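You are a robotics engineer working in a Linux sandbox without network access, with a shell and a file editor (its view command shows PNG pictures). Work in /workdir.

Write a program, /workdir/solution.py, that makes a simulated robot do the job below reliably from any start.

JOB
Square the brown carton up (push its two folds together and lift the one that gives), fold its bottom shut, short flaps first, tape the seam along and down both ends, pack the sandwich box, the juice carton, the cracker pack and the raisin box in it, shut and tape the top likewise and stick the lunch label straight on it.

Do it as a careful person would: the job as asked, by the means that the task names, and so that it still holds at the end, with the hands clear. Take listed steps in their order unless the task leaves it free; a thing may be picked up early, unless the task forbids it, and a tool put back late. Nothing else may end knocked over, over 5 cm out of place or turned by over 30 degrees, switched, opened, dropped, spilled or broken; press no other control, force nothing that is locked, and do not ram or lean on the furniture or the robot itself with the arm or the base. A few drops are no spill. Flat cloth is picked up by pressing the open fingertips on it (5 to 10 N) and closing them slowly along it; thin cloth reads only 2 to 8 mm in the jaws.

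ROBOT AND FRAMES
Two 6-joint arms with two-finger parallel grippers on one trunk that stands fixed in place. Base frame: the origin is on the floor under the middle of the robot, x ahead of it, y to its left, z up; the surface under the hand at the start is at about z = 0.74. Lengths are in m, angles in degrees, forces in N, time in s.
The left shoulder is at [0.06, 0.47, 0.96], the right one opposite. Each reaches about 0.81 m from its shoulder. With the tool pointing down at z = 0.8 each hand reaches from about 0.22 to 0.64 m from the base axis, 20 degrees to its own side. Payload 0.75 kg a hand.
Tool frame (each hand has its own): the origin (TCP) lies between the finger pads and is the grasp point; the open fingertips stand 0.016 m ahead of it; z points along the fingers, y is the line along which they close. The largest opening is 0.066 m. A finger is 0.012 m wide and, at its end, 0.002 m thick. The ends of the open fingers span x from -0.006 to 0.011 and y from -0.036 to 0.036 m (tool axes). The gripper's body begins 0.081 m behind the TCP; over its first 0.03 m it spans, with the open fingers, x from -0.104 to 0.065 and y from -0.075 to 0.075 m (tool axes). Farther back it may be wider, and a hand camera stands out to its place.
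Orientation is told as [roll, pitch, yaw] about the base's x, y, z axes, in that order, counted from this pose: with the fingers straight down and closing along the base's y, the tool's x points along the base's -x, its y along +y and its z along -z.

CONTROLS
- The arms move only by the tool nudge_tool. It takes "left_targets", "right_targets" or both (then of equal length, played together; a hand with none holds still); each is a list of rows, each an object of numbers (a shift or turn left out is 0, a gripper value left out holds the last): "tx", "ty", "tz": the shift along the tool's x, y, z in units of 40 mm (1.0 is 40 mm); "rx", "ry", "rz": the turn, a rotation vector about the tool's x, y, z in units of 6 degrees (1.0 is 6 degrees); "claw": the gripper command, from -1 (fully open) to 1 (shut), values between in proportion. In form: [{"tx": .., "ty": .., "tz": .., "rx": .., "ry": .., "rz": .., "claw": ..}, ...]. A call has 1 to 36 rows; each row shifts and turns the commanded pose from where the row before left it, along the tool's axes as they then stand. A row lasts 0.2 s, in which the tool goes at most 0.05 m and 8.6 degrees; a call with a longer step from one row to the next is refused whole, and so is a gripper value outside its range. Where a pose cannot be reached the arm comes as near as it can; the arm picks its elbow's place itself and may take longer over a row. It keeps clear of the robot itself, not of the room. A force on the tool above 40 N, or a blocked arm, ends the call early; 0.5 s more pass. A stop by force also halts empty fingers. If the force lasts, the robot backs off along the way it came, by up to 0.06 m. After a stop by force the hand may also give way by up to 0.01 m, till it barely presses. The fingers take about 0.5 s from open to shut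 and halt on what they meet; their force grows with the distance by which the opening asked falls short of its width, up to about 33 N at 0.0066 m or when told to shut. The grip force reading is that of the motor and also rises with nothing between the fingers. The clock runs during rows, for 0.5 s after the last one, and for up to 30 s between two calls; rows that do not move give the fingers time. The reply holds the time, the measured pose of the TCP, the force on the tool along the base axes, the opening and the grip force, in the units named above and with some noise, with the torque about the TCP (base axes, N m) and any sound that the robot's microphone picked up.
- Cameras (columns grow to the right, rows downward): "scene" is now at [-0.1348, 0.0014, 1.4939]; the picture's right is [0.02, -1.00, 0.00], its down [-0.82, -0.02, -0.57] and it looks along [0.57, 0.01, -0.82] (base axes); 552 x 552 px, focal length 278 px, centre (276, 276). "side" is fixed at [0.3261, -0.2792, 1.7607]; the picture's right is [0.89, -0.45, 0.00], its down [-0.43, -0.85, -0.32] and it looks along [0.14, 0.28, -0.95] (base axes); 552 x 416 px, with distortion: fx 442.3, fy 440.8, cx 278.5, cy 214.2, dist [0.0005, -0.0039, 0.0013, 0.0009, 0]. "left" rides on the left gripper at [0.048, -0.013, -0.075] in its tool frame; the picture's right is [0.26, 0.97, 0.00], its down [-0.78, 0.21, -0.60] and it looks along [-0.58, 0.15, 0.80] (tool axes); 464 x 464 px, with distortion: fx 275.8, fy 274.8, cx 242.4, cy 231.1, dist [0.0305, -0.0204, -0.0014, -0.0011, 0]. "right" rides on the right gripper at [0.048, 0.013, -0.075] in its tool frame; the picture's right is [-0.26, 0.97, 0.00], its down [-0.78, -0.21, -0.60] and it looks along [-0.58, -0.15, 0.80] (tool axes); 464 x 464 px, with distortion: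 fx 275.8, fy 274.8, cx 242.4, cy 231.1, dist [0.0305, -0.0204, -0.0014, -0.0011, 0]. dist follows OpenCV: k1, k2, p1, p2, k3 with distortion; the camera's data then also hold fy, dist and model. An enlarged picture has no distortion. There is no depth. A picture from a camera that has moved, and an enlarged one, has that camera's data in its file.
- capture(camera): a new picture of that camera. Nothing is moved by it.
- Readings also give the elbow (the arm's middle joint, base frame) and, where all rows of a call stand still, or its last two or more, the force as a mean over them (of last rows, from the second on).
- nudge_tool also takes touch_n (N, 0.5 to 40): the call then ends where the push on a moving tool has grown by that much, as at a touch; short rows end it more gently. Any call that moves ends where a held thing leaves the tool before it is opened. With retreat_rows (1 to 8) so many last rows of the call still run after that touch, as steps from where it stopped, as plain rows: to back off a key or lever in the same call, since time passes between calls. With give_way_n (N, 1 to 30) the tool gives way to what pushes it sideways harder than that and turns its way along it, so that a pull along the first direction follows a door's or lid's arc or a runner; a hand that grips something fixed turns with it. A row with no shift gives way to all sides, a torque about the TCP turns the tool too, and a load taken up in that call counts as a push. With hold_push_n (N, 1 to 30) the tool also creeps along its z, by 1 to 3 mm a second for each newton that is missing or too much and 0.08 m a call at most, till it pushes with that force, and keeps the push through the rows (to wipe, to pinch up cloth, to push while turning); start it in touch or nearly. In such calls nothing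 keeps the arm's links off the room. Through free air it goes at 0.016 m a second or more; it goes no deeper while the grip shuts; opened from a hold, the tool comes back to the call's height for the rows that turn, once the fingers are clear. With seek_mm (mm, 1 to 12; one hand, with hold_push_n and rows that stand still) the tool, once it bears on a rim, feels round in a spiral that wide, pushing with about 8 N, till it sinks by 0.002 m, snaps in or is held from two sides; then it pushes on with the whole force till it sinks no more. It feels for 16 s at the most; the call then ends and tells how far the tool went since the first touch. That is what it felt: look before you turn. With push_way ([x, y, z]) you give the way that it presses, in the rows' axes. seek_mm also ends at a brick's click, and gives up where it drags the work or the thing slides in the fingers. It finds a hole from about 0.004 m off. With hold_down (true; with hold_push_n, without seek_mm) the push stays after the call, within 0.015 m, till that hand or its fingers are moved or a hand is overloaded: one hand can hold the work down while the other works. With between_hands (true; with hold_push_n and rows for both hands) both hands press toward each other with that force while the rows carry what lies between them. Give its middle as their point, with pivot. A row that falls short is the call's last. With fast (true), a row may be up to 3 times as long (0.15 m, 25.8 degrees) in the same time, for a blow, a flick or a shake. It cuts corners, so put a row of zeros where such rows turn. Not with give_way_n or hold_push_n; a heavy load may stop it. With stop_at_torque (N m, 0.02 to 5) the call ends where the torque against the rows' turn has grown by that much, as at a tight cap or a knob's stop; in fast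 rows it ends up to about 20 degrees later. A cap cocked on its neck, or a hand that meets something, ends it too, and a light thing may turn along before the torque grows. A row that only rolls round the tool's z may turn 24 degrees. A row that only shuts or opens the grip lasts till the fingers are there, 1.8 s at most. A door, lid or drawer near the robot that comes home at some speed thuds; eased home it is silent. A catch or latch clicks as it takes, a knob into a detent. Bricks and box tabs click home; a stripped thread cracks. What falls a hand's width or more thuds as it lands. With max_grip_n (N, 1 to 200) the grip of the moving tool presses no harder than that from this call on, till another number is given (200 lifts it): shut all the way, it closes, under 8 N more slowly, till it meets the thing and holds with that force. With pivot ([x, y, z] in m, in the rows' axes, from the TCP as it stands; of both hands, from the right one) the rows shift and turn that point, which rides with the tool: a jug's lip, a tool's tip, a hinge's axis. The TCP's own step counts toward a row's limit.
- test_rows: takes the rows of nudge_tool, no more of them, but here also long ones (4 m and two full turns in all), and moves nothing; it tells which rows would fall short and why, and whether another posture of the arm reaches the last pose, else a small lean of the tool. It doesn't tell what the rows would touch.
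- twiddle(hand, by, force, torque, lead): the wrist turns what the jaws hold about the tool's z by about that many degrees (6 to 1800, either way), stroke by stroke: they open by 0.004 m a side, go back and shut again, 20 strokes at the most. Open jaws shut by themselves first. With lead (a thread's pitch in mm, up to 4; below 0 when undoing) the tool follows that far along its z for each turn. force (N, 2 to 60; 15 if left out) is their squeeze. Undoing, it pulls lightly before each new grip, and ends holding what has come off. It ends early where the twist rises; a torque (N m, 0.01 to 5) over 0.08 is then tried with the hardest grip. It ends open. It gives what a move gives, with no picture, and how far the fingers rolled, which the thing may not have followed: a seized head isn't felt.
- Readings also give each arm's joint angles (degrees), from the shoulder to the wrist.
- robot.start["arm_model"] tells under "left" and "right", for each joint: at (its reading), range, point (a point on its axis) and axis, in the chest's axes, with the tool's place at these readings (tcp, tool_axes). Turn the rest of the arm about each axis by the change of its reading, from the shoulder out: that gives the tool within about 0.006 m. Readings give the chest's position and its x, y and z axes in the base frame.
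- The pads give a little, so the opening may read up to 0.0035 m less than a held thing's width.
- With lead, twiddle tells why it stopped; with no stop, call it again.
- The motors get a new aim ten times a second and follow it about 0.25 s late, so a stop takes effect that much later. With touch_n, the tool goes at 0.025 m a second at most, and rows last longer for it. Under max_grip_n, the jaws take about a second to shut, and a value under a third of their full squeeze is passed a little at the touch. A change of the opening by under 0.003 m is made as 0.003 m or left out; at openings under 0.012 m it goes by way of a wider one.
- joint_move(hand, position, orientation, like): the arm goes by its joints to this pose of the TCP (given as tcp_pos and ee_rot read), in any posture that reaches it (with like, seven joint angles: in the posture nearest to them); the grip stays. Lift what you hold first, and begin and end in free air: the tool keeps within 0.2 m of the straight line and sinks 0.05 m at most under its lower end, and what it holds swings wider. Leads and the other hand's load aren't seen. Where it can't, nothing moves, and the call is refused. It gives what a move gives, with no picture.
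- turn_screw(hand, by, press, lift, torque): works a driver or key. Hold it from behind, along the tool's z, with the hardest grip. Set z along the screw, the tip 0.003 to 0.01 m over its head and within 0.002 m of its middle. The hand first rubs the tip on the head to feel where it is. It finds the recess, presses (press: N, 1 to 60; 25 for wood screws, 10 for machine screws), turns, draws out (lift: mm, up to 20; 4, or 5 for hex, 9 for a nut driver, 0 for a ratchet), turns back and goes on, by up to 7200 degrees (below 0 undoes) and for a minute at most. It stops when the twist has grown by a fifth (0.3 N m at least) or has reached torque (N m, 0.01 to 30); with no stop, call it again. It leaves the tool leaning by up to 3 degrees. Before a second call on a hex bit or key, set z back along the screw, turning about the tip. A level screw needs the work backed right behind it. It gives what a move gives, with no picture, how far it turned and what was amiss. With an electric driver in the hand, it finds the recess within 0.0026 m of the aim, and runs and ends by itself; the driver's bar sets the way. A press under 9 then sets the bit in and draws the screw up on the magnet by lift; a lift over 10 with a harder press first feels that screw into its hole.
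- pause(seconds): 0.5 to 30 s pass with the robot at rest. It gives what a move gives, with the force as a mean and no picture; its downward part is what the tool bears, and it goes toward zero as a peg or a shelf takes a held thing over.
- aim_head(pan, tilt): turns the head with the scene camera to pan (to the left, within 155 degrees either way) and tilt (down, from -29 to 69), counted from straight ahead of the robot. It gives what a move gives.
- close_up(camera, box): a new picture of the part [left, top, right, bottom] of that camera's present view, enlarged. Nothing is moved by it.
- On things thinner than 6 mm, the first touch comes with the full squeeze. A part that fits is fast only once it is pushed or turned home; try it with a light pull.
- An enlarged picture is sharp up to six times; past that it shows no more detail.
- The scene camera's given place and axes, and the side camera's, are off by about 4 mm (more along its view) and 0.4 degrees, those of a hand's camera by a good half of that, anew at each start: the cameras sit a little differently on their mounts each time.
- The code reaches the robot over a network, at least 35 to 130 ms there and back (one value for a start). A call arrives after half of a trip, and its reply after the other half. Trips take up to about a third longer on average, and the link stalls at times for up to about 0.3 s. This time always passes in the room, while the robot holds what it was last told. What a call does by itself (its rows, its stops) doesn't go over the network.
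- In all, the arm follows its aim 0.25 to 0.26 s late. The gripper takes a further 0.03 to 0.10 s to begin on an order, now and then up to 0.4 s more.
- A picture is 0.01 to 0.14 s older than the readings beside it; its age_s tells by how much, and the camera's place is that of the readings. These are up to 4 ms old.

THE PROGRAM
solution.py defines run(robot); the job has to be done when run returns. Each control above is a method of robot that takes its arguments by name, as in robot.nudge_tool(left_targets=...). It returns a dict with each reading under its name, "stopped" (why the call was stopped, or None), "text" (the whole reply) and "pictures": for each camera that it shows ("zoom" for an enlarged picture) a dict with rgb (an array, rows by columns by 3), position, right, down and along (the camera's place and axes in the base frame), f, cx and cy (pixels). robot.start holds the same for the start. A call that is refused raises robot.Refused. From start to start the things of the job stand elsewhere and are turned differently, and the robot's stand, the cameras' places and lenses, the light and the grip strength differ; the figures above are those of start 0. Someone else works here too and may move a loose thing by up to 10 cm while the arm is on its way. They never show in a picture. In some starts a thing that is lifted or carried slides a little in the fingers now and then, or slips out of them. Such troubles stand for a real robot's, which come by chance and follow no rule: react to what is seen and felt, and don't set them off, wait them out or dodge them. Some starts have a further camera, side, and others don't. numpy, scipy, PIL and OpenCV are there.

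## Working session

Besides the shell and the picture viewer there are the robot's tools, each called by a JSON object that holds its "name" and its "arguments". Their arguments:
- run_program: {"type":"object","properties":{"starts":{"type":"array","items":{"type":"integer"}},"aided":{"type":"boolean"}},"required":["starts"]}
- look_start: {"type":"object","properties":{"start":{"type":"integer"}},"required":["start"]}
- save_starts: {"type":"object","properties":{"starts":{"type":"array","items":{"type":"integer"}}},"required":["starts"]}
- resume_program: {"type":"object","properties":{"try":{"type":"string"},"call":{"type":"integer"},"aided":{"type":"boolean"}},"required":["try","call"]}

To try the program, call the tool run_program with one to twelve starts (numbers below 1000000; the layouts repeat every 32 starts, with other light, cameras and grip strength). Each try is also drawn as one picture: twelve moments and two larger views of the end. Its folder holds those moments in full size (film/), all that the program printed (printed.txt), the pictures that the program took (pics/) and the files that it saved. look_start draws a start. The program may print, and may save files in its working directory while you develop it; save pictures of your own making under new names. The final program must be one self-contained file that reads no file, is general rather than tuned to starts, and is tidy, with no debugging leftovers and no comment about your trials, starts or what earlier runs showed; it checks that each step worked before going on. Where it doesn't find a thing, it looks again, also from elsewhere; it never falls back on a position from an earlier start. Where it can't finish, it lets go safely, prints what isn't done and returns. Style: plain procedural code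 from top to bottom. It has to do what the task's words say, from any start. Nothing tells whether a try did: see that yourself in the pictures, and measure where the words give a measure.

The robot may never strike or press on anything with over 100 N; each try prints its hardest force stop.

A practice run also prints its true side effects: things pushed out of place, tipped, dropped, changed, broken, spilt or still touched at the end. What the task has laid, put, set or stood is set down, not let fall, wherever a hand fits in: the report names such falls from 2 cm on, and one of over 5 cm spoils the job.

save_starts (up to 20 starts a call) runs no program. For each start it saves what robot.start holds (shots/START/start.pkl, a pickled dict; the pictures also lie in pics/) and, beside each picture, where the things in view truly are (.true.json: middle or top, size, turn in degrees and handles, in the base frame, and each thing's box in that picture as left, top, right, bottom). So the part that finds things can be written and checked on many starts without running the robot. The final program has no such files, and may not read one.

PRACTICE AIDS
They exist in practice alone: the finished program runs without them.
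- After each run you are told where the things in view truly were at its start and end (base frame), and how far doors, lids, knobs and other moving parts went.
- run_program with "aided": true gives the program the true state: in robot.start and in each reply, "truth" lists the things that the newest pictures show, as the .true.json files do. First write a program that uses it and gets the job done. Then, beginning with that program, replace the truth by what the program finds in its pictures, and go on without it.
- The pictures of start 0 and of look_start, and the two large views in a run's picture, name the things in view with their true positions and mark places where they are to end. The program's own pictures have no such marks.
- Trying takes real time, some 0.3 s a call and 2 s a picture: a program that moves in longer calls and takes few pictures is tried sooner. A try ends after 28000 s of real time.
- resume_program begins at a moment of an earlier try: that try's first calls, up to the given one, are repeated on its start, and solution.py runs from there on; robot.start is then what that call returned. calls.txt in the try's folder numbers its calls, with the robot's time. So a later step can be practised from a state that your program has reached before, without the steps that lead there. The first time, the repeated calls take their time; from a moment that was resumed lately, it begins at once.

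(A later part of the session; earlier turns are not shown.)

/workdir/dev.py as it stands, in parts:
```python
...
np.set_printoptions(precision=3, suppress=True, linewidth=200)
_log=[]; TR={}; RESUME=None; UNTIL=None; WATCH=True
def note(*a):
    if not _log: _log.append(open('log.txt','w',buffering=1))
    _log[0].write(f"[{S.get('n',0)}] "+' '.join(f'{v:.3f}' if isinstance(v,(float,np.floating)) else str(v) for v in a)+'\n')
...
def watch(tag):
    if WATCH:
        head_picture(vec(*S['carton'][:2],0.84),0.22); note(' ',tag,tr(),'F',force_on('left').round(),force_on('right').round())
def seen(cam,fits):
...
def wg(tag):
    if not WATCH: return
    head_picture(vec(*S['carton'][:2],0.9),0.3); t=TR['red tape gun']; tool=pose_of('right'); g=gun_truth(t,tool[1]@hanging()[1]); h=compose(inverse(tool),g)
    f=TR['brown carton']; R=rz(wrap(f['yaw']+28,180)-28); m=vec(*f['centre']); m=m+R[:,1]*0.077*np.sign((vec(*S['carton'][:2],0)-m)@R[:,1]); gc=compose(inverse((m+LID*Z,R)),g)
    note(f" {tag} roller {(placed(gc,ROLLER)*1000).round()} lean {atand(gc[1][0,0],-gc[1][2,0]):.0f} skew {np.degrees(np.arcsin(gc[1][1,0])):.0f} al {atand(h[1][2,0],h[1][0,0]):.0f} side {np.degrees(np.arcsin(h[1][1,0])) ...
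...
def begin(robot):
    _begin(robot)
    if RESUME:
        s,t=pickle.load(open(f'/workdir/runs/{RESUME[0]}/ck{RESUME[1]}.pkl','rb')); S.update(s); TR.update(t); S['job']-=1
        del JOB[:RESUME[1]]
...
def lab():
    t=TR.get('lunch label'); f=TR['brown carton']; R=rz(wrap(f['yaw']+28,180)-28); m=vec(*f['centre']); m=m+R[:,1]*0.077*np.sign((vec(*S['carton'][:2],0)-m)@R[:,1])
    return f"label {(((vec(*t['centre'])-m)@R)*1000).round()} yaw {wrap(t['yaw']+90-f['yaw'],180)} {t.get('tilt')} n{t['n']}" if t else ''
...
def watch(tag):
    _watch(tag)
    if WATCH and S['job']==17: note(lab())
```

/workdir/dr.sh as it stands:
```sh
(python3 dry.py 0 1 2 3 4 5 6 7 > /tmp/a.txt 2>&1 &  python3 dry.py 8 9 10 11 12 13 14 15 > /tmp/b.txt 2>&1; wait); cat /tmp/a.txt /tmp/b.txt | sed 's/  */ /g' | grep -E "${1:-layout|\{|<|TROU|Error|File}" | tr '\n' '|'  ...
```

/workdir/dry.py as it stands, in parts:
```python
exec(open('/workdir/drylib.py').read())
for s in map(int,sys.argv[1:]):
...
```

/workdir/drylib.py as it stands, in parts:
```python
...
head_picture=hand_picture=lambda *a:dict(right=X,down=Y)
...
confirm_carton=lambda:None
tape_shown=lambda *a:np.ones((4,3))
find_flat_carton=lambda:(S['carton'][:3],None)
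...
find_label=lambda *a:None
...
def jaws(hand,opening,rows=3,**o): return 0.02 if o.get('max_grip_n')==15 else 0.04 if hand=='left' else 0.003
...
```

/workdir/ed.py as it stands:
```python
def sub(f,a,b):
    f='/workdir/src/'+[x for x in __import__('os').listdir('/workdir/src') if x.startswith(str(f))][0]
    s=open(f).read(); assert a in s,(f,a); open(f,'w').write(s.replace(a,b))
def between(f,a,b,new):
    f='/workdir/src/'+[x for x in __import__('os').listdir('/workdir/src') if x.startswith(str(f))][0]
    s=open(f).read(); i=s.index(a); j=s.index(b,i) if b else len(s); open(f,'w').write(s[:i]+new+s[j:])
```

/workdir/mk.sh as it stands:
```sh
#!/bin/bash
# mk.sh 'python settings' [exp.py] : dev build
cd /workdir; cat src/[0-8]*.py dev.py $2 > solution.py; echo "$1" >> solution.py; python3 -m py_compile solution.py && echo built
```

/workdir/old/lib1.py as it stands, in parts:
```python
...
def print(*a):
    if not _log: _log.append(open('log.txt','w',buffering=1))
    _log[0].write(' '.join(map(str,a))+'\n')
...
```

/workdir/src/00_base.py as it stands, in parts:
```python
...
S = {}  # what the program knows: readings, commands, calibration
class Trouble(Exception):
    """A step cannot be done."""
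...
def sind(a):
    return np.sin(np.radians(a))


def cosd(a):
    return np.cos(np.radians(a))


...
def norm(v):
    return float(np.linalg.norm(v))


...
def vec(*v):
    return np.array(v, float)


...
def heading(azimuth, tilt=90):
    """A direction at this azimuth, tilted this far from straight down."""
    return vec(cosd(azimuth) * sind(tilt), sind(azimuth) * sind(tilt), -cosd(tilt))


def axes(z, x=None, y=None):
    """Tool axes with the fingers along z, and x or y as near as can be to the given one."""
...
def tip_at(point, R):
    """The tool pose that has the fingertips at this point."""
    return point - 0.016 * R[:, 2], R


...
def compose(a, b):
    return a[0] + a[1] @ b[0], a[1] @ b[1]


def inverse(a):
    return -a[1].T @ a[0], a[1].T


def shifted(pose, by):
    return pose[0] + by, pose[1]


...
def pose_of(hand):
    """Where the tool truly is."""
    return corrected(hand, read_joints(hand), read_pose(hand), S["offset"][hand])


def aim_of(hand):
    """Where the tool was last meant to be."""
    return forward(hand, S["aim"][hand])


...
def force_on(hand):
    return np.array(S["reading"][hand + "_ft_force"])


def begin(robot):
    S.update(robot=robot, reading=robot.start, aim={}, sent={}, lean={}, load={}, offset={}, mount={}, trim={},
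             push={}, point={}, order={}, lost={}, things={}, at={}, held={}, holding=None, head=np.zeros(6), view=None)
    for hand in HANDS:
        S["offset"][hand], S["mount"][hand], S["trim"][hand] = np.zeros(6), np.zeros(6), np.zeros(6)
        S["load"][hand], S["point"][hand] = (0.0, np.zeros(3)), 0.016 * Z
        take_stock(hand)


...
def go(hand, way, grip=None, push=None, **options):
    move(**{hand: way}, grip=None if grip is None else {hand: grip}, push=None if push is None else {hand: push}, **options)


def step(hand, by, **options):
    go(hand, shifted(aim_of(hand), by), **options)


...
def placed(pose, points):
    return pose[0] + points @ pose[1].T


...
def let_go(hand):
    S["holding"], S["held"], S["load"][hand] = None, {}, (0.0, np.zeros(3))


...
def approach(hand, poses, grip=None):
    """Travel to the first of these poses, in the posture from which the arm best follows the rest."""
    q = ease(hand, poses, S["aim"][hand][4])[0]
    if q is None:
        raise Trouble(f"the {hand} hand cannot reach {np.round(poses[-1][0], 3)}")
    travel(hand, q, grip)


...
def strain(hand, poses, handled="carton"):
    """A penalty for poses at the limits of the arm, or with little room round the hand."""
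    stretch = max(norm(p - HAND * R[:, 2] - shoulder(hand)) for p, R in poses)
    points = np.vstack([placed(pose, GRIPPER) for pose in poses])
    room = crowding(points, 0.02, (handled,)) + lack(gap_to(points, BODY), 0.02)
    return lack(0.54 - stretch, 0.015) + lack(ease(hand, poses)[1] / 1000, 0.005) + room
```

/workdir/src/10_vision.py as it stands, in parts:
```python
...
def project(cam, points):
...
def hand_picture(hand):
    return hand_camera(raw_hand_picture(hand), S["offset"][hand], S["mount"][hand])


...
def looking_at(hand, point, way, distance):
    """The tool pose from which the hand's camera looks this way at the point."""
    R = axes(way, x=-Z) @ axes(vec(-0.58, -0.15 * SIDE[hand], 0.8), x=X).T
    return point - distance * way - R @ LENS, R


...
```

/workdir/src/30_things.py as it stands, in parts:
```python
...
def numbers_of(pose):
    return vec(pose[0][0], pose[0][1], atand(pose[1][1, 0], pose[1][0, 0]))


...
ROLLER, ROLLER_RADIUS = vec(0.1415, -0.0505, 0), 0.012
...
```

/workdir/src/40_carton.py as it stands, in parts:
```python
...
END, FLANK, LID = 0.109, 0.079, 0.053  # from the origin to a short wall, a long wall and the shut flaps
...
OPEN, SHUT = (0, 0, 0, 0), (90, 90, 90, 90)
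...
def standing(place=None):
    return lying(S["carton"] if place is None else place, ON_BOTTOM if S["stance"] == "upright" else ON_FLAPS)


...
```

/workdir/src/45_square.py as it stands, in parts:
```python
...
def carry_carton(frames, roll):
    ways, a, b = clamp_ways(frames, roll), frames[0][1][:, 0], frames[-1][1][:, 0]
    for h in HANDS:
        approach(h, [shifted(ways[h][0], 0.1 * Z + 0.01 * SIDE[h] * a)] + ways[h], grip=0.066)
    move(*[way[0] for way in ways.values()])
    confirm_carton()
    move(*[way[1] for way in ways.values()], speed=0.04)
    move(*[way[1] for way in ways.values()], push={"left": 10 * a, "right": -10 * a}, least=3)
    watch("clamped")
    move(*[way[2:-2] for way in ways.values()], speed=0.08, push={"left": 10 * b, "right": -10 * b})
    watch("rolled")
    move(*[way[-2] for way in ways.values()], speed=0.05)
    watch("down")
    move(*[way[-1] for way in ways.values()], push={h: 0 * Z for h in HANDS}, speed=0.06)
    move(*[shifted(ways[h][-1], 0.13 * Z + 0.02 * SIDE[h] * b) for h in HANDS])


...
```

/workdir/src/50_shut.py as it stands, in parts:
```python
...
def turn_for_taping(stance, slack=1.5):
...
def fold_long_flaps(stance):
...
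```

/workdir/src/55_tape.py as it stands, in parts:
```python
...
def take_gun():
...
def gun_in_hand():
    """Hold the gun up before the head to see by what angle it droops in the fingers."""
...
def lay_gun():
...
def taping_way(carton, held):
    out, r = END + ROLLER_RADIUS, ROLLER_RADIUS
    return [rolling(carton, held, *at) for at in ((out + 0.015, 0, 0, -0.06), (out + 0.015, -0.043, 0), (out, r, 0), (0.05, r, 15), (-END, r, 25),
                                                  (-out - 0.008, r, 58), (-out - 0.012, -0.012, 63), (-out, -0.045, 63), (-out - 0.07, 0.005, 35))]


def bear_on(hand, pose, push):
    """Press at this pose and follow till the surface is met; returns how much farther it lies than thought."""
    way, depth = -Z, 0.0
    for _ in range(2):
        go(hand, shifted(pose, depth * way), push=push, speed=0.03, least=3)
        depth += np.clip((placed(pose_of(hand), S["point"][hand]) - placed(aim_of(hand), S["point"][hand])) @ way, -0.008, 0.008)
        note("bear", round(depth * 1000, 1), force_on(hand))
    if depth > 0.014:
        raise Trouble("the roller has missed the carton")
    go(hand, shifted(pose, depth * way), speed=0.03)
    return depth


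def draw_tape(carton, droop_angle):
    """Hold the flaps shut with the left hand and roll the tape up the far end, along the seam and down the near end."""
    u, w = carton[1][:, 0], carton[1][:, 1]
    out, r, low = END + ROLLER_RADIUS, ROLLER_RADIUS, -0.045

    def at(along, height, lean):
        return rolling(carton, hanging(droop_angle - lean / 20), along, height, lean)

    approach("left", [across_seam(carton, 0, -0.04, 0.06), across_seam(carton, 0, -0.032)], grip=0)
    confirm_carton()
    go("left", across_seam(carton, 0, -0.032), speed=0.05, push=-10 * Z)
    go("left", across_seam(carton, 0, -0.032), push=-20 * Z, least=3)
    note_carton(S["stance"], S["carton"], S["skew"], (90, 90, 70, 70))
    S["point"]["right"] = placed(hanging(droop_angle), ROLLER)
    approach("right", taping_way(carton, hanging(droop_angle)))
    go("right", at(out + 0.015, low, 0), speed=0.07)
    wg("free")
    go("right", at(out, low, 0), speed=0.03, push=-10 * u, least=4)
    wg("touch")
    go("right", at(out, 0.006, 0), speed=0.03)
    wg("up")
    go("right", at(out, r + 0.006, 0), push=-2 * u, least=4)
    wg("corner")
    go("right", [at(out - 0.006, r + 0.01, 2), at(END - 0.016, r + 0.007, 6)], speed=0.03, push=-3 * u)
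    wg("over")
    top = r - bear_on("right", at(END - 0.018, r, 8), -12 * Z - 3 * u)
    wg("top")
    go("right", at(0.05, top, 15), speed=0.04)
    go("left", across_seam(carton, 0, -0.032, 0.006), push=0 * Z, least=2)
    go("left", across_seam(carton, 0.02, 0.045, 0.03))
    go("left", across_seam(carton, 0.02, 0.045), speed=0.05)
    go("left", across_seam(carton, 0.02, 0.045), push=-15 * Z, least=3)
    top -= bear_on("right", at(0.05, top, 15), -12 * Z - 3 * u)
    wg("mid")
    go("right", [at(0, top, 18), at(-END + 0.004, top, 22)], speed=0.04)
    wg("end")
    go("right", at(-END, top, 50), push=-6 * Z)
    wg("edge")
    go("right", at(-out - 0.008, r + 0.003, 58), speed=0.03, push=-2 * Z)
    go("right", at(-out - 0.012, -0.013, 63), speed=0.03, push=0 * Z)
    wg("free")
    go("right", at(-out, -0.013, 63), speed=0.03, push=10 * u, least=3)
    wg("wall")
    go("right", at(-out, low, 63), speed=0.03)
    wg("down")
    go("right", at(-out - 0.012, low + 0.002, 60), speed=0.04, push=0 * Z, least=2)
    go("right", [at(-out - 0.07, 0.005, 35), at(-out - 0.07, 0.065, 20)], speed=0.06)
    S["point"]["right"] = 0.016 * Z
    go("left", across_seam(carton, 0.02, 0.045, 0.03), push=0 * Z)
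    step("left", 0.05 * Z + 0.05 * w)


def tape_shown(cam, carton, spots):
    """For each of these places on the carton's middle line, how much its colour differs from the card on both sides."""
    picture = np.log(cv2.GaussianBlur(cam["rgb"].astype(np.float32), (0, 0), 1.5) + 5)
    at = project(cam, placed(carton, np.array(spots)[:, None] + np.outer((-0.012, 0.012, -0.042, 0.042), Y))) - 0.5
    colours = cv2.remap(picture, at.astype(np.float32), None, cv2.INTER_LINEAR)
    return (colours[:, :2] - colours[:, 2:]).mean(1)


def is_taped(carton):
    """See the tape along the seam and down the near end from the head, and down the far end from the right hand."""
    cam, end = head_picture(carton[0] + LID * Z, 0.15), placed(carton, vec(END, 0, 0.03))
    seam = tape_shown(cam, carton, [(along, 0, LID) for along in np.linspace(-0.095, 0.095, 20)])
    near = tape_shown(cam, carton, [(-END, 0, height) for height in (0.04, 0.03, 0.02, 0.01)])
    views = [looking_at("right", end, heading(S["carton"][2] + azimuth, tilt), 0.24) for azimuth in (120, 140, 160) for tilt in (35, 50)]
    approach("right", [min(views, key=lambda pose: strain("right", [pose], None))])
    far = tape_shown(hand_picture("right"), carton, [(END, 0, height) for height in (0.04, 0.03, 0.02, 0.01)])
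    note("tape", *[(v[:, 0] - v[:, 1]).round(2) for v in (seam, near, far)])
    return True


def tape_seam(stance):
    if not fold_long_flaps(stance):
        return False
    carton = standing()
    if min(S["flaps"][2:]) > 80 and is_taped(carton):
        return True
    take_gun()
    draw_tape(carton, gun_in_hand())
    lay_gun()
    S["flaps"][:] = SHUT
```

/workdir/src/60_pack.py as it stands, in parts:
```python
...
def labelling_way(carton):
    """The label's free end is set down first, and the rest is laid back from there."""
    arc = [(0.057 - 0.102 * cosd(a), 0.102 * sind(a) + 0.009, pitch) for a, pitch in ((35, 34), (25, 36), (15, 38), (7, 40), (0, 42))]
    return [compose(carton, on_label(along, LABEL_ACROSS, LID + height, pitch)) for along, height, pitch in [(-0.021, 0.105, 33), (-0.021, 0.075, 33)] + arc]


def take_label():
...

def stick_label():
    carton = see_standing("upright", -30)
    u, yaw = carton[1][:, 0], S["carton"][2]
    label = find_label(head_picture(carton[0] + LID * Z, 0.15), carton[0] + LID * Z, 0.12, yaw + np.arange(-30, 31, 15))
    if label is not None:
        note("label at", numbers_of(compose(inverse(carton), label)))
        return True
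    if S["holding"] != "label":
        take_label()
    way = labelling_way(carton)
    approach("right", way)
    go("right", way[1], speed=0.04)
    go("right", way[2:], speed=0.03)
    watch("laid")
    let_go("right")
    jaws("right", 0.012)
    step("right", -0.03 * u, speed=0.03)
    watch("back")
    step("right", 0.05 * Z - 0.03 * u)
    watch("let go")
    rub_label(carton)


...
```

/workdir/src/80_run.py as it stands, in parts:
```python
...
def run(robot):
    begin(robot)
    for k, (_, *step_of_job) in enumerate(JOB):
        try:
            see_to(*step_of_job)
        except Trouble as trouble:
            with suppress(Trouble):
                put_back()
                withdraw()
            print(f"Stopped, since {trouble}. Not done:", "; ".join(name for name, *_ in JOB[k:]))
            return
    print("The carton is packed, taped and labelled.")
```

```bash
cd /workdir; cat > _e.py <<'EOF'
from ed import *
sub("55",'''    go("right", at(out + 0.015, low, 0), speed=0.07)
    wg("free")
    go("right", at(out, low, 0), speed=0.03, push=-10 * u, least=4)
''','''    go("right", at(out + 0.015, -0.037, 0), speed=0.07)
    wg("free")
    go("right", at(out, -0.037, 0), speed=0.03, push=-10 * u, least=4)
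''')
sub("55",'out, r, low = END + ROLLER_RADIUS, ROLLER_RADIUS, -0.045','out, r = END + ROLLER_RADIUS, ROLLER_RADIUS')
between("55",'    go("right", at(-out - 0.012, -0.013, 63)','    go("right", [at(-out - 0.07','''    for first, last in ((-0.012, -0.012), (-0.026, -0.05)):
        go("right", at(-out - 0.014, first, 63), speed=0.04, push=0 * Z)
        go("right", at(-out, first, 63), speed=0.03, push=10 * u, least=3)
        wg("wall")
        go("right", at(-out, last, 63), speed=0.03)
        wg("down")
        go("right", at(-out - 0.014, last, 63), speed=0.04, push=0 * Z, least=2)
''')
between("55",'def bear_on(','def draw_tape(','''def bear_down(pose, push):
    """Press the roller down at this pose and follow till the flaps are met; returns how much lower they lie than thought."""
    depth = 0.0
    for _ in range(2):
        go("right", shifted(pose, -depth * Z), push=push, speed=0.03, least=3)
        depth += np.clip((placed(aim_of("right"), S["point"]["right"]) - placed(pose_of("right"), S["point"]["right"]))[2], -0.008, 0.008)
    note("bear", round(depth * 1000, 1), force_on("right"))
    if depth > 0.014:
        raise Trouble("the roller has missed the carton")
    go("right", shifted(pose, -depth * Z), speed=0.03)
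    return depth


''')
sub("55",'bear_on("right", ','bear_down(')
between("55",'def tape_shown(',None,'''def tape_shown(cam, carton, spots):
    """For each of these places on the carton's middle line, whether its colour differs from the card on both sides."""
    picture = np.log(cv2.GaussianBlur(cam["rgb"].astype(np.float32), (0, 0), 1.5) + 5)
    at = project(cam, placed(carton, np.array(spots)[:, None] + np.outer((-0.012, 0.012, -0.042, 0.042), Y))) - 0.5
    colours = cv2.remap(picture, at.astype(np.float32), None, cv2.INTER_LINEAR)
    red, green, blue = (colours[:, :2] - colours[:, 2:]).mean(1).T
    note("tape", (np.linalg.norm([red - green, green - blue, (red + green + blue) / 9], axis=0) * 100).round().astype(int))
    return np.linalg.norm([red - green, green - blue, (red + green + blue) / 9], axis=0) > 0.04


def is_taped(carton):
    """See the tape along the seam and down the near end from the head, and down the far end from the right hand."""
    cam, end = head_picture(carton[0] + LID * Z, 0.15), placed(carton, vec(END, 0, 0.03))
    seam = tape_shown(cam, carton, [(along, 0, LID) for along in np.linspace(-0.095, 0.095, 20)])
    near = tape_shown(cam, carton, [(-END, 0, height) for height in (0.04, 0.032, 0.024)])
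    views = [looking_at("right", end, heading(S["carton"][2] + azimuth, tilt), 0.24) for azimuth in (120, 140, 160) for tilt in (35, 50)]
    approach("right", [min(views, key=lambda pose: strain("right", [pose], None))], grip=0.066)
    far = tape_shown(hand_picture("right"), carton, [(END, 0, height) for height in (0.04, 0.032, 0.024)])
    return seam.mean() > 0.85 and near.all() and far.all()


def tape_seam(stance):
    if not fold_long_flaps(stance):
        return False
    if min(S["flaps"][2:]) > 75:
        if is_taped(standing()):
            return True
        if S["done"].count(stance + " strip") >= 3:
            S["doubts"].append(f"the tape may not be whole on the side that was up with the carton {stance}")
            return True
    take_gun()
    draw_tape(standing(), gun_in_hand())
    S["done"].append(stance + " strip")
    lay_gun()
    S["flaps"][:] = SHUT
''')
sub("00",'holding=None, head','holding=None, done=[], doubts=[], head')
between("60",'def stick_label(',None,'''def lay_label(carton):
    u, way = carton[1][:, 0], labelling_way(carton)
    approach("right", way)
    confirm_carton()
    go("right", way[1], speed=0.04)
    let_go("right")
    go("right", way[2:], speed=0.03)
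    watch("laid")
    jaws("right", 0.012)
    step("right", -0.03 * u, speed=0.03)
    step("right", 0.05 * Z - 0.03 * u)


def rub_label(label):
    """Smooth the label down with the open fingertips, from its middle to either end."""
    for opening in (0.052, 0.018):
        for end in (-0.052, 0.052):
            way = [compose(label, tip_at(vec(along, 0, height), axes(sind(28) * X - cosd(28) * Z, x=-X)))
                   for along, height in ((0, 0.03), (0, 0.003), (end, 0.003), (end, 0.03))]
            approach("right", way, grip=opening)
            go("right", way[1], speed=0.05)
            go("right", way[1], push=-8 * Z, least=2)
            go("right", way[2], speed=0.04)
            go("right", way[3], push=0 * Z)
    S["done"].append("rubbing")


def stick_label():
    if not turn_for_taping("upright", 10):
        return False
    carton = standing()
    top = carton[0] + LID * Z
    label = find_label(head_picture(top, 0.15), top, 0.12, S["carton"][2] + np.arange(-30, 31, 15))
    if label is None:
        if S["holding"] != "label":
            take_label()
        return lay_label(carton)
    note("label at", numbers_of(compose(inverse(carton), label)), lab())
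    if "rubbing" not in S["done"]:
        return rub_label(label)
    if abs(numbers_of(compose(inverse(carton), label))[2]) > 6:
        S["doubts"].append("the label is not quite straight")
    return True
''')
sub("80",'''    print("The carton is packed, taped and labelled.")''','''    print("The carton is packed, taped and labelled" + "".join("; but " + doubt for doubt in S["doubts"]) + ".")''')
EOF
python3 _e.py; python3 - <<'EOF'
s=open('/workdir/dev.py').read()
s=s.replace("WATCH=True","WATCH=('down','laid')").replace("    if WATCH:\n","    if WATCH is True or tag in WATCH:\n").replace("    if not WATCH: return","    if not(WATCH is True or tag in WATCH): return").replace("if WATCH and S['job']==17","if tag=='laid'")
s=s.replace("S.update(s);","S.update(s); S.setdefault('done',[]); S.setdefault('doubts',[]);")
open('/workdir/dev.py','w').write(s)
s=open('/workdir/drylib.py').read()
s=s.replace("tape_shown=lambda *a:np.ones((4,3))","tape_shown=lambda *a:np.ones(3); lab=lambda:''")
open('/workdir/drylib.py','w').write(s)
EOF
sed -i 's/^    watch("down")/    watch("set down")/' src/45_square.py; ./mk.sh ""; bash dr.sh
```

```text
built
--- layout 0 [0.434 -0.154 -106.]|1 [0.385 -0.105 -90. 0.125] 0.54 [-0.037 0.03] 2.73 { gun handle 2}|14 [0.355 -0.055 -28.] 3.38 { 2}|17 <right gap -0.001 ends 0.032 -0.001>
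 layout 1 [0.419 0.016 -73.]|4 [0.345 -0.05 -25.] 7.3 {r body 4, r stretch -4}|14 [0.35 -0.03 -25.] 4.25 { 1}|17 <right gap -0.001 ends 0.032 -0.001>
 layout 2 [0.301 -0.058 -100.]|14 [0.34 -0.08 -31.] 4.07 { 1}|17 <right gap -0.001 ends 0.153 -0.001>
 layout 3 [0.398 0.064 -83.]|4 [0.325 -0.04 -25.] 19.16 {r body -2, r stretch -10}|5 [0.325 -0.04 -25.] 19.16 {r body -2, r stretch -10}|6 [0.325 -0.04 -25.] 19.16 {r body -2, r stretch -10}|14 [0.33 -0.025 -25.] 14.58 {r body 4, r stretch -0, -4}|15 [0.33 -0.025 -25.] 14.58 {r body 4, r stretch -0, -4}|16 [0.33 -0.025 -25.] 14.58 {r body 4, r stretch -0, -4}|17 [0.33 -0.025 -25.] 14.58 {r body 4, r stretch -0, -4} <right gap -0.001 ends 0.025 -0.001>
 layout 4 [0.457 0.013 -88.]|4 [0.35 -0.05 -26.5] 5.62 {r stretch -5}|14 [0.35 -0.05 -28.] 4.19 { 2}|17 <right gap -0.001 ends 0.165 -0.001>
 layout 5 [0.299 -0.122 -115.]|14 [0.34 -0.08 -31.] 4.07 { 1}|17 <right gap -0.001 ends 0.032 -0.001>
 layout 6 [0.442 -0.128 -111.]|9 101.5 [0.435 0.44 180.] 0.02 {l ease -90} <left gap -0.005 ends 0.112 -0.005> <left gap -0.002 ends -0.005 0.242> 0.0|10 21.2 [0.51 0.44 180.] 0.02 {l ease -90} 0.0|14 [0.386 -0.05 -28.] 1.76 { 7}|17 <right gap -0.001 ends 0.032 -0.001>
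 layout 7 [0.423 -0.091 -67.]|14 [0.375 -0.05 -28.] 3.23 { 4}|17 <right gap -0.001 ends 0.180 -0.001>
 layout 8 [0.438 -0.045 -108.]|14 [0.375 -0.05 -28.] 2.79 { 4}|17 <right gap -0.001 ends 0.183 -0.001>
 layout 9 [0.412 -0.095 -103.]|14 [0.34 -0.08 -31.] 3.61 { 1}|17 <right gap -0.001 ends 0.032 -0.001>
 layout 10 [0.52 -0.127 -73.]|1 [0.42 -0.08 -90. 0.12] 2.87 {r gun handle 3} [0.049 0.011] 0.02|4 [0.4 -0.05 -31.] 27.56 {l stretch -10, r stretch -26}|5 [0.4 -0.05 -31.] 27.56 {l stretch -10, r stretch -26}|6 [0.4 -0.05 -31.] 27.56 {l stretch -10, r stretch -26}|8 [0.415 0.04 -117.] 25.52 {l stretch -12, l stretch 1, tray 4}|14 [0.405 -0.045 -28.] 5.37 {l stretch 1, r stretch -4}|17 <right gap -0.001 ends 0.032 -0.001>
 layout 11 [0.293 -0.047 -114.]|6 <right gap -0.010 ends -0.022 0.073> <right gap -0.025 ends 0.078 -0.025>|14 [0.34 -0.08 -31.] 4.07 { 1}|16 <right gap -0.010 ends -0.022 0.082> <right gap -0.025 ends 0.061 -0.025>|17 <right gap -0.001 ends 0.153 -0.001>
 layout 12 [0.433 0.017 -92.]|1 [0.37 0.065 -94.5 0.135] 5.93 {l tray -1} [0.011 0.015] 7.41 { gun handle -2, gun handle 2}|4 [0.34 -0.035 -25.] 12.27 {r stretch -11, back 3}|5 [0.34 -0.035 -25.] 12.27 {r stretch -11, back 3}|6 [0.34 -0.035 -25.] 12.27 {r stretch -11, back 3}|14 [0.34 -0.035 -26.5] 8.2 {r stretch 2, 1, back 5}|17 <right gap -0.001 ends 0.032 -0.001>
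 layout 13 [0.448 0.014 -79.]|14 [0.355 -0.055 -28.] 3.38 { 2}|17 <right gap -0.001 ends 0.032 -0.001>
 layout 14 [0.358 -0.109 -112.]|14 [0.34 -0.08 -31.] 4.07 { 1}|17 <right gap -0.001 ends 0.032 -0.001>
 layout 15 [0.492 -0.013 -95.]|17 <right gap -0.001 ends 0.198 -0.001>|
```

{"name": "run_program", "arguments": {"starts": [1,2,3,5,6,7], "aided": true}}

```text
start 1: the program ran to its end; ended at 814 s after 405 calls; force stops 0; side effects: none; picture: runs/065_start1/film.png
truly, at the start (base frame, m): brown carton middle [0.397, 0.088, 0.742], turned -73.0 degrees; sandwich box middle [0.479, 0.525, 0.764], turned -38.0 degrees; brown carton inside top [0.354, 0.075, 0.818], turned -73.0 degrees; juice carton middle [0.431, 0.463, 0.763], turned -38.0 degrees; cracker pack middle [0.385, 0.406, 0.758], turned -38.0 degrees; raisin box middle [0.342, 0.351, 0.755], turned -38.0 degrees; lunch label middle [0.447, -0.247, 0.815], turned -95.0 degrees; brown carton front bottom flap middle [0.312, 0.061, 0.742], turned to 0.0 degrees (shut 90.0, open 0.0); brown carton left bottom flap middle [0.307, 0.091, 0.748], turned to 0.0 degrees (shut 90.0, open 0.0); brown carton back bottom flap middle [0.357, -0.082, 0.751], turned to 0.0 degrees (shut 90.0, open 0.0); lunch tray middle [0.412, 0.44, 0.745], turned -38.0 degrees; brown carton left wall middle [0.388, 0.117, 0.748], turned to 2.0 degrees (shut 90.0, open 0.0); brown carton back wall middle [0.442, -0.055, 0.751], turned to 178.0 degrees (shut 90.0, open 0.0); brown carton left top flap middle [0.469, 0.142, 0.748], turned to 0.0 degrees (shut 90.0, open 0.0); brown carton front top flap middle [0.481, 0.115, 0.742], turned to 0.0 degrees (shut 90.0, open 0.0); brown carton back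 top flap middle [0.526, -0.028, 0.751], turned to 0.0 degrees (shut 90.0, open 0.0)
truly, at the end (base frame, m): brown carton middle [0.32, -0.113, 0.866], turned -23.0 degrees; sandwich box middle [0.479, 0.525, 0.764], turned -38.0 degrees; brown carton inside top [0.35, -0.043, 0.911], turned -23.0 degrees; juice carton middle [0.431, 0.463, 0.763], turned -38.0 degrees; cracker pack middle [0.385, 0.406, 0.758], turned -38.0 degrees; raisin box middle [0.342, 0.351, 0.755], turned -38.0 degrees; lunch label middle [0.447, -0.247, 0.815], turned -95.0 degrees; red tape gun middle [0.287, -0.328, 0.769], turned -112.0 degrees; lunch tray middle [0.412, 0.44, 0.745], turned -38.0 degrees; brown carton front bottom flap middle [0.335, -0.078, 0.917], turned to 90.2 degrees (shut 90.0, open 0.0); label feeder middle [0.473, -0.249, 0.777], turned -95.0 degrees; brown carton front top flap middle [0.32, -0.113, 0.778], turned to 0.2 degrees (shut 90.0, open 0.0); brown carton left bottom flap middle [0.289, -0.018, 0.913], turned to 90.0 degrees (shut 90.0, open 0.0); brown carton right bottom flap middle [0.417, -0.07, 0.913], turned to 90.0 degrees (shut 90.0, open 0.0)
truly, parts that move: brown carton front bottom flap turns from 90 (shut) to 0 (open) degrees: 0 at the start, -1.3 to 90.4 on the way, 90.2 at the end; brown carton left bottom flap turns from 90 (shut) to 0 (open) degrees: 0 at the start, 0 to 131.8 on the way, 90 at the end; brown carton back bottom flap turns from 90 (shut) to 0 (open) degrees: 0 at the start, 0 to 90.4 on the way, 90.3 at the end; brown carton left wall turns from 90 (shut) to 0 (open) degrees: 2 at the start, 2 to 135 on the way, 87.6 at the end; brown carton back wall turns from 90 (shut) to 0 (open) degrees: 178 at the start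, 45 to 178 on the way, 92.4 at the end; brown carton left top flap turns from 90 (shut) to 0 (open) degrees: 0 at the start, 0 to 0 on the way, -0 at the end; brown carton front top flap turns from 90 (shut) to 0 (open) degrees: 0 at the start, -13.2 to 5.4 on the way, 0.2 at the end; brown carton back top flap turns from 90 (shut) to 0 (open) degrees: 0 at the start, -4.2 to 2.9 on the way, 2.1 at the end
Stopped, since a hand was stopped: stopped in row 11 (right hand): the held thing left the tool; the commanded pose is now th. Not done: tape the bottom; lay it on its end; stand it upright; pack the sandwich box; pack the juice carton; pack the cracker pack; pack the raisin box; fold the short top flaps; turn it for taping; fold the long top flaps; tape the top; stick the label on

start 2: the program ran to its end; ended at 276 s after 155 calls; force stops 6, the hardest at 52 N; side effects: none; picture: runs/065_start2/film.png
truly, at the start (base frame, m): brown carton middle [0.314, 0.016, 0.742], turned -100.0 degrees; sandwich box middle [0.466, 0.275, 0.764], turned -91.0 degrees; brown carton inside top [0.271, 0.024, 0.818], turned -100.0 degrees; juice carton middle [0.388, 0.276, 0.763], turned -91.0 degrees; cracker pack middle [0.315, 0.277, 0.758], turned -91.0 degrees; raisin box middle [0.245, 0.278, 0.755], turned -91.0 degrees; lunch label middle [0.412, -0.322, 0.815], turned -87.0 degrees; brown carton back wall middle [0.288, -0.132, 0.751], turned to 178.0 degrees (shut 90.0, open 0.0); brown carton back bottom flap middle [0.2, -0.116, 0.751], turned to 0.0 degrees (shut 90.0, open 0.0); brown carton left wall middle [0.32, 0.046, 0.748], turned to 2.0 degrees (shut 90.0, open 0.0); brown carton front bottom flap middle [0.227, 0.032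, 0.742], turned to 0.0 degrees (shut 90.0, open 0.0); brown carton left bottom flap middle [0.236, 0.061, 0.748], turned to 0.0 degrees (shut 90.0, open 0.0); brown carton back top flap middle [0.375, -0.147, 0.751], turned to 0.0 degrees (shut 90.0, open 0.0); brown carton front top flap middle [0.402, 0.0, 0.742], turned to 0.0 degrees (shut 90.0, open 0.0); lunch tray middle [0.358, 0.277, 0.745], turned -91.0 degrees; brown carton left top flap middle [0.403, 0.031, 0.748], turned to 0.0 degrees (shut 90.0, open 0.0)
truly, at the end (base frame, m): brown carton middle [0.322, 0.014, 0.742], turned -103.0 degrees; sandwich box middle [0.466, 0.275, 0.764], turned -91.0 degrees; brown carton inside top [0.278, 0.025, 0.818], turned -103.0 degrees; juice carton middle [0.388, 0.276, 0.763], turned -91.0 degrees; cracker pack middle [0.315, 0.277, 0.758], turned -91.0 degrees; raisin box middle [0.245, 0.278, 0.755], turned -91.0 degrees; lunch label middle [0.412, -0.322, 0.815], turned -87.0 degrees; red tape gun middle [0.267, -0.415, 0.769], turned -79.0 degrees; lunch tray middle [0.358, 0.277, 0.745], turned -91.0 degrees; label feeder middle [0.438, -0.321, 0.777], turned -87.0 degrees; brown carton right bottom flap middle [0.198, -0.141, 0.745], turned to 0.2 degrees (shut 90.0, open 0.0); brown carton right top flap middle [0.363, -0.18, 0.744], turned to -0.0 degrees (shut 90.0, open 0.0); brown carton back wall middle [0.287, -0.132, 0.751], turned to 178.0 degrees (shut 90.0, open 0.0); brown carton back bottom flap middle [0.201, -0.111, 0.751], turned to 0.0 degrees (shut 90.0, open 0.0); brown carton back top flap middle [0.374, -0.152, 0.751], turned to 0.0 degrees (shut 90.0, open 0.0)
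truly, parts that move: brown carton back wall turns from 90 (shut) to 0 (open) degrees: 178 at the start, 178 to 178 on the way, 178 at the end; brown carton back bottom flap turns from 90 (shut) to 0 (open) degrees: 0 at the start, 0 to 0 on the way, 0 at the end; brown carton left wall turns from 90 (shut) to 0 (open) degrees: 2 at the start, 2 to 2 on the way, 2 at the end; brown carton front bottom flap turns from 90 (shut) to 0 (open) degrees: 0 at the start, 0 to 0.2 on the way, 0.2 at the end; brown carton left bottom flap turns from 90 (shut) to 0 (open) degrees: 0 at the start, 0 to 0 on the way, -0 at the end; brown carton back top flap turns from 90 (shut) to 0 (open) degrees: 0 at the start, 0 to 0 on the way, 0 at the end; brown carton front top flap turns from 90 (shut) to 0 (open) degrees: 0 at the start, 0 to 0 on the way, -0 at the end; brown carton left top flap turns from 90 (shut) to 0 (open) degrees: 0 at the start, 0 to 0 on the way, 0 at the end
Stopped, since a hand was stopped: stopped in row 3 (right hand): the force on the tool passed its limit at 47 N (the reading. Not done: square the carton up; stand it bottom up; fold the short bottom flaps; turn it for taping; fold the long bottom flaps; tape the bottom; lay it on its end; stand it upright; pack the sandwich box; pack the juice carton; pack the cracker pack; pack the raisin box; fold the short top flaps; turn it for taping; fold the long top flaps; tape the top; stick the label on

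start 3: the program ran to its end; ended at 991 s after 499 calls; force stops 0; side effects: none; picture: runs/065_start3/film.png
truly, at the start (base frame, m): brown carton middle [0.389, 0.138, 0.742], turned -83.0 degrees; sandwich box middle [0.406, 0.537, 0.764], turned -27.0 degrees; brown carton inside top [0.345, 0.132, 0.818], turned -83.0 degrees; juice carton middle [0.371, 0.467, 0.763], turned -27.0 degrees; cracker pack middle [0.338, 0.402, 0.758], turned -27.0 degrees; raisin box middle [0.307, 0.339, 0.755], turned -27.0 degrees; lunch label middle [0.444, -0.21, 0.815], turned -109.0 degrees; brown carton back bottom flap middle [0.319, -0.022, 0.751], turned to 0.0 degrees (shut 90.0, open 0.0); brown carton front bottom flap middle [0.301, 0.127, 0.742], turned to 0.0 degrees (shut 90.0, open 0.0); brown carton left bottom flap middle [0.301, 0.158, 0.748], turned to 0.0 degrees (shut 90.0, open 0.0); brown carton back wall middle [0.407, -0.011, 0.751], turned to 178.0 degrees (shut 90.0, open 0.0); brown carton left wall middle [0.386, 0.168, 0.748], turned to 2.0 degrees (shut 90.0, open 0.0); lunch tray middle [0.357, 0.44, 0.745], turned -27.0 degrees; brown carton back top flap middle [0.495, -0.001, 0.751], turned to 0.0 degrees (shut 90.0, open 0.0); brown carton front top flap middle [0.477, 0.148, 0.742], turned to 0.0 degrees (shut 90.0, open 0.0); brown carton left top flap middle [0.47, 0.178, 0.748], turned to 0.0 degrees (shut 90.0, open 0.0)
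truly, at the end (base frame, m): brown carton middle [0.283, -0.107, 0.866], turned -26.0 degrees; sandwich box middle [0.406, 0.537, 0.764], turned -27.0 degrees; brown carton inside top [0.316, -0.037, 0.911], turned -26.0 degrees; juice carton middle [0.371, 0.467, 0.763], turned -27.0 degrees; cracker pack middle [0.338, 0.402, 0.758], turned -27.0 degrees; raisin box middle [0.307, 0.339, 0.755], turned -27.0 degrees; lunch label middle [0.444, -0.21, 0.815], turned -109.0 degrees; red tape gun middle [0.271, -0.278, 0.769], turned -96.0 degrees; lunch tray middle [0.357, 0.44, 0.745], turned -27.0 degrees; brown carton front bottom flap middle [0.3, -0.072, 0.917], turned to 90.3 degrees (shut 90.0, open 0.0); cane basket middle [0.495, -0.478, 0.76], turned -90.0 degrees; brown carton front top flap middle [0.284, -0.106, 0.778], turned to 0.9 degrees (shut 90.0, open 0.0); brown carton right bottom flap middle [0.382, -0.067, 0.913], turned to 90.0 degrees (shut 90.0, open 0.0); red napkin middle [0.523, -0.495, 0.765], its own corners [[0.47, -0.403, 0.746], [0.47, -0.548, 0.747], [0.55, -0.587, 0.789], [0.584, -0.407, 0.746]], 35% lying open; label feeder middle [0.469, -0.218, 0.777], turned -109.0 degrees; brown carton left bottom flap middle [0.257, -0.01, 0.913], turned to 90.0 degrees (shut 90.0, open 0.0)
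truly, parts that move: brown carton back bottom flap turns from 90 (shut) to 0 (open) degrees: 0 at the start, 0 to 90.4 on the way, 90.3 at the end; brown carton front bottom flap turns from 90 (shut) to 0 (open) degrees: 0 at the start, -2.8 to 90.3 on the way, 90.3 at the end; brown carton left bottom flap turns from 90 (shut) to 0 (open) degrees: 0 at the start, 0 to 132.6 on the way, 90 at the end; brown carton back wall turns from 90 (shut) to 0 (open) degrees: 178 at the start, 45 to 178 on the way, 92.6 at the end; brown carton left wall turns from 90 (shut) to 0 (open) degrees: 2 at the start, 2 to 135 on the way, 87.4 at the end; brown carton back top flap turns from 90 (shut) to 0 (open) degrees: 0 at the start, -0.3 to 3 on the way, 1.3 at the end; brown carton front top flap turns from 90 (shut) to 0 (open) degrees: 0 at the start, -0.4 to 2.2 on the way, 0.9 at the end; brown carton left top flap turns from 90 (shut) to 0 (open) degrees: 0 at the start, 0 to 0 on the way, -0 at the end
Stopped, since a hand was stopped: out of reach. Not done: tape the bottom; lay it on its end; stand it upright; pack the sandwich box; pack the juice carton; pack the cracker pack; pack the raisin box; fold the short top flaps; turn it for taping; fold the long top flaps; tape the top; stick the label on

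start 5: the program ran to its end; ended at 271 s after 138 calls; force stops 0; side effects: none; picture: runs/065_start5/film.png
truly, at the start (base frame, m): brown carton middle [0.331, -0.054, 0.742], turned -115.0 degrees; sandwich box middle [0.475, 0.236, 0.764], turned -90.0 degrees; brown carton inside top [0.291, -0.035, 0.819], turned -115.0 degrees; juice carton middle [0.397, 0.237, 0.763], turned -90.0 degrees; cracker pack middle [0.324, 0.237, 0.758], turned -90.0 degrees; raisin box middle [0.254, 0.238, 0.755], turned -90.0 degrees; lunch label middle [0.438, -0.364, 0.815], turned -97.0 degrees; brown carton front top flap middle [0.411, -0.092, 0.742], turned to 0.0 degrees (shut 90.0, open 0.0); brown carton back top flap middle [0.347, -0.228, 0.751], turned to 0.0 degrees (shut 90.0, open 0.0); brown carton left top flap middle [0.421, -0.063, 0.749], turned to 0.0 degrees (shut 90.0, open 0.0); brown carton back wall middle [0.267, -0.19, 0.751], turned to 178.0 degrees (shut 90.0, open 0.0); brown carton left wall middle [0.344, -0.027, 0.749], turned to 2.0 degrees (shut 90.0, open 0.0); lunch tray middle [0.367, 0.237, 0.745], turned -90.0 degrees; brown carton front bottom flap middle [0.251, -0.016, 0.742], turned to 0.0 degrees (shut 90.0, open 0.0); brown carton back bottom flap middle [0.187, -0.152, 0.751], turned to 0.0 degrees (shut 90.0, open 0.0); label feeder middle [0.463, -0.367, 0.777], turned -97.0 degrees
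truly, at the end (base frame, m): brown carton middle [0.331, -0.054, 0.742], turned -115.0 degrees; sandwich box middle [0.475, 0.236, 0.764], turned -90.0 degrees; brown carton inside top [0.291, -0.035, 0.819], turned -115.0 degrees; juice carton middle [0.397, 0.237, 0.763], turned -90.0 degrees; cracker pack middle [0.324, 0.237, 0.758], turned -90.0 degrees; raisin box middle [0.254, 0.238, 0.755], turned -90.0 degrees; lunch label middle [0.438, -0.364, 0.815], turned -97.0 degrees; red tape gun middle [0.263, -0.446, 0.769], turned -92.0 degrees; brown carton right wall middle [0.254, -0.217, 0.744], turned to 2.0 degrees (shut 90.0, open 0.0); brown carton right top flap middle [0.331, -0.253, 0.744], turned to -0.0 degrees (shut 90.0, open 0.0); label feeder middle [0.463, -0.367, 0.777], turned -97.0 degrees; brown carton back wall middle [0.267, -0.19, 0.751], turned to 178.0 degrees (shut 90.0, open 0.0); brown carton back top flap middle [0.347, -0.228, 0.751], turned to 0.0 degrees (shut 90.0, open 0.0); lunch tray middle [0.367, 0.237, 0.745], turned -90.0 degrees; brown carton back bottom flap middle [0.187, -0.152, 0.751], turned to 0.0 degrees (shut 90.0, open 0.0)
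truly, parts that move: brown carton front top flap turns from 90 (shut) to 0 (open) degrees: 0 at the start, 0 to 0 on the way, 0 at the end; brown carton back top flap turns from 90 (shut) to 0 (open) degrees: 0 at the start, 0 to 0 on the way, 0 at the end; brown carton left top flap turns from 90 (shut) to 0 (open) degrees: 0 at the start, 0 to 0 on the way, 0 at the end; brown carton back wall turns from 90 (shut) to 0 (open) degrees: 178 at the start, 178 to 178 on the way, 178 at the end; brown carton left wall turns from 90 (shut) to 0 (open) degrees: 2 at the start, 2 to 2 on the way, 2 at the end; brown carton front bottom flap turns from 90 (shut) to 0 (open) degrees: 0 at the start, 0 to 0 on the way, 0 at the end; brown carton back bottom flap turns from 90 (shut) to 0 (open) degrees: 0 at the start, 0 to 0 on the way, 0 at the end; brown carton left bottom flap turns from 90 (shut) to 0 (open) degrees: 0 at the start, 0 to 0 on the way, 0 at the end
Stopped, since a hand was stopped: out of reach. Not done: square the carton up; stand it bottom up; fold the short bottom flaps; turn it for taping; fold the long bottom flaps; tape the bottom; lay it on its end; stand it upright; pack the sandwich box; pack the juice carton; pack the cracker pack; pack the raisin box; fold the short top flaps; turn it for taping; fold the long top flaps; tape the top; stick the label on

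start 6: the program ran to its end; ended at 725 s after 388 calls; force stops 2, the hardest at 40 N; side effects: lunch tray was pushed out of place; picture: runs/065_start6/film.png
truly, at the start (base frame, m): brown carton middle [0.469, -0.058, 0.742], turned -111.0 degrees; sandwich box middle [0.574, 0.123, 0.764], turned -175.0 degrees; brown carton inside top [0.428, -0.042, 0.818], turned -111.0 degrees; juice carton middle [0.568, 0.201, 0.763], turned -175.0 degrees; cracker pack middle [0.561, 0.274, 0.758], turned -175.0 degrees; raisin box middle [0.556, 0.343, 0.755], turned -175.0 degrees; lunch label middle [0.558, -0.363, 0.815], turned -98.0 degrees; brown carton back bottom flap middle [0.333, -0.166, 0.751], turned to 0.0 degrees (shut 90.0, open 0.0); brown carton left bottom flap middle [0.4, 0.001, 0.748], turned to 0.0 degrees (shut 90.0, open 0.0); brown carton front bottom flap middle [0.386, -0.026, 0.742], turned to 0.0 degrees (shut 90.0, open 0.0); brown carton back wall middle [0.416, -0.198, 0.751], turned to 178.0 degrees (shut 90.0, open 0.0); brown carton left wall middle [0.48, -0.029, 0.748], turned to 2.0 degrees (shut 90.0, open 0.0); lunch tray middle [0.565, 0.231, 0.745], turned -175.0 degrees; brown carton back top flap middle [0.499, -0.229, 0.751], turned to 0.0 degrees (shut 90.0, open 0.0); brown carton front top flap middle [0.552, -0.089, 0.742], turned to 0.0 degrees (shut 90.0, open 0.0); brown carton left top flap middle [0.559, -0.059, 0.748], turned to 0.0 degrees (shut 90.0, open 0.0)
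truly, at the end (base frame, m): brown carton middle [0.444, 0.053, 0.792], turned -100.0 degrees; sandwich box middle [0.512, 0.443, 0.775], turned -180.0 degrees; brown carton inside top [0.369, 0.067, 0.748], turned -100.0 degrees; juice carton middle [0.57, 0.262, 0.763], turned 174.0 degrees; cracker pack middle [0.578, 0.335, 0.758], turned 174.0 degrees; raisin box middle [0.588, 0.404, 0.755], turned 173.0 degrees; lunch label middle [0.558, -0.363, 0.815], turned -98.0 degrees; red tape gun middle [0.404, -0.472, 0.769], turned -81.0 degrees; brown carton left top flap middle [0.388, 0.171, 0.877], turned to -0.7 degrees (shut 90.0, open 0.0); brown carton back top flap middle [0.293, 0.078, 0.881], turned to 0.3 degrees (shut 90.0, open 0.0); brown carton left wall middle [0.388, 0.171, 0.792], turned to 88.7 degrees (shut 90.0, open 0.0); brown carton back wall middle [0.293, 0.078, 0.792], turned to 91.3 degrees (shut 90.0, open 0.0)
truly, parts that move: brown carton back bottom flap turns from 90 (shut) to 0 (open) degrees: 0 at the start, 0 to 90.4 on the way, 90.2 at the end; brown carton left bottom flap turns from 90 (shut) to 0 (open) degrees: 0 at the start, 0 to 133.2 on the way, 89.9 at the end; brown carton front bottom flap turns from 90 (shut) to 0 (open) degrees: 0 at the start, -1.5 to 90.3 on the way, 90.2 at the end; brown carton back wall turns from 90 (shut) to 0 (open) degrees: 178 at the start, 45 to 178 on the way, 91.3 at the end; brown carton left wall turns from 90 (shut) to 0 (open) degrees: 2 at the start, 2 to 135 on the way, 88.7 at the end; brown carton back top flap turns from 90 (shut) to 0 (open) degrees: 0 at the start, -1.2 to 2.9 on the way, 0.3 at the end; brown carton front top flap turns from 90 (shut) to 0 (open) degrees: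 0 at the start, -0.2 to 3 on the way, 0.1 at the end; brown carton left top flap turns from 90 (shut) to 0 (open) degrees: 0 at the start, -1.3 to 0 on the way, -0.7 at the end
Stopped, since the sandwich box has been moved. Not done: pack the sandwich box; pack the juice carton; pack the cracker pack; pack the raisin box; fold the short top flaps; turn it for taping; fold the long top flaps; tape the top; stick the label on

start 7: the program ran to its end; ended at 990 s after 502 calls; force stops 0; side effects: none; picture: runs/065_start7/film.png
truly, at the start (base frame, m): brown carton middle [0.394, -0.022, 0.742], turned -67.0 degrees; sandwich box middle [0.474, 0.171, 0.764], turned -177.0 degrees; brown carton inside top [0.353, -0.039, 0.818], turned -67.0 degrees; juice carton middle [0.47, 0.248, 0.763], turned -177.0 degrees; cracker pack middle [0.466, 0.321, 0.758], turned -177.0 degrees; raisin box middle [0.463, 0.391, 0.755], turned -177.0 degrees; lunch label middle [0.47, -0.383, 0.815], turned -74.0 degrees; lunch tray middle [0.469, 0.278, 0.745], turned -177.0 degrees; brown carton left bottom flap middle [0.304, -0.027, 0.748], turned to 0.0 degrees (shut 90.0, open 0.0); brown carton front bottom flap middle [0.312, -0.057, 0.742], turned to 0.0 degrees (shut 90.0, open 0.0); brown carton left top flap middle [0.461, 0.039, 0.748], turned to 0.0 degrees (shut 90.0, open 0.0); brown carton left wall middle [0.382, 0.006, 0.748], turned to 2.0 degrees (shut 90.0, open 0.0); brown carton back bottom flap middle [0.371, -0.195, 0.751], turned to 0.0 degrees (shut 90.0, open 0.0); brown carton front top flap middle [0.476, 0.013, 0.742], turned to 0.0 degrees (shut 90.0, open 0.0); brown carton back wall middle [0.453, -0.16, 0.751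], turned to 178.0 degrees (shut 90.0, open 0.0); brown carton back top flap middle [0.534, -0.125, 0.751], turned to 0.0 degrees (shut 90.0, open 0.0)
truly, at the end (base frame, m): brown carton middle [0.38, 0.015, 0.792], turned -26.0 degrees; sandwich box middle [0.29, -0.022, 0.767], turned -116.0 degrees; brown carton inside top [0.346, -0.053, 0.748], turned -26.0 degrees; juice carton middle [0.404, -0.075, 0.766], turned -116.0 degrees; cracker pack middle [0.354, -0.043, 0.757], turned -116.0 degrees; raisin box middle [0.363, -0.024, 0.782], turned -115.0 degrees; lunch label middle [0.337, -0.084, 0.845], turned -116.0 degrees; red tape gun middle [0.286, -0.434, 0.769], turned -93.0 degrees; label feeder middle [0.495, -0.376, 0.777], turned -74.0 degrees; brown carton back wall middle [0.316, -0.124, 0.792], turned to 91.9 degrees (shut 90.0, open 0.0); brown carton back top flap middle [0.333, -0.09, 0.843], turned to 90.2 degrees (shut 90.0, open 0.0); lunch tray middle [0.469, 0.278, 0.745], turned -177.0 degrees; brown carton right top flap middle [0.409, -0.086, 0.839], turned to 89.9 degrees (shut 90.0, open 0.0)
truly, parts that move: brown carton left bottom flap turns from 90 (shut) to 0 (open) degrees: 0 at the start, 0 to 134.1 on the way, 89.7 at the end; brown carton front bottom flap turns from 90 (shut) to 0 (open) degrees: 0 at the start, -2 to 90.3 on the way, 90 at the end; brown carton left top flap turns from 90 (shut) to 0 (open) degrees: 0 at the start, 0 to 123.5 on the way, 89.9 at the end; brown carton left wall turns from 90 (shut) to 0 (open) degrees: 2 at the start, 2 to 135 on the way, 88.1 at the end; brown carton back bottom flap turns from 90 (shut) to 0 (open) degrees: 0 at the start, 0 to 90.3 on the way, 90 at the end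; brown carton front top flap turns from 90 (shut) to 0 (open) degrees: 0 at the start, 0 to 90.3 on the way, 90.2 at the end; brown carton back wall turns from 90 (shut) to 0 (open) degrees: 178 at the start, 45 to 178 on the way, 91.9 at the end; brown carton back top flap turns from 90 (shut) to 0 (open) degrees: 0 at the start, -1.4 to 90.3 on the way, 90.2 at the end
The carton is packed, taped and labelled.
```

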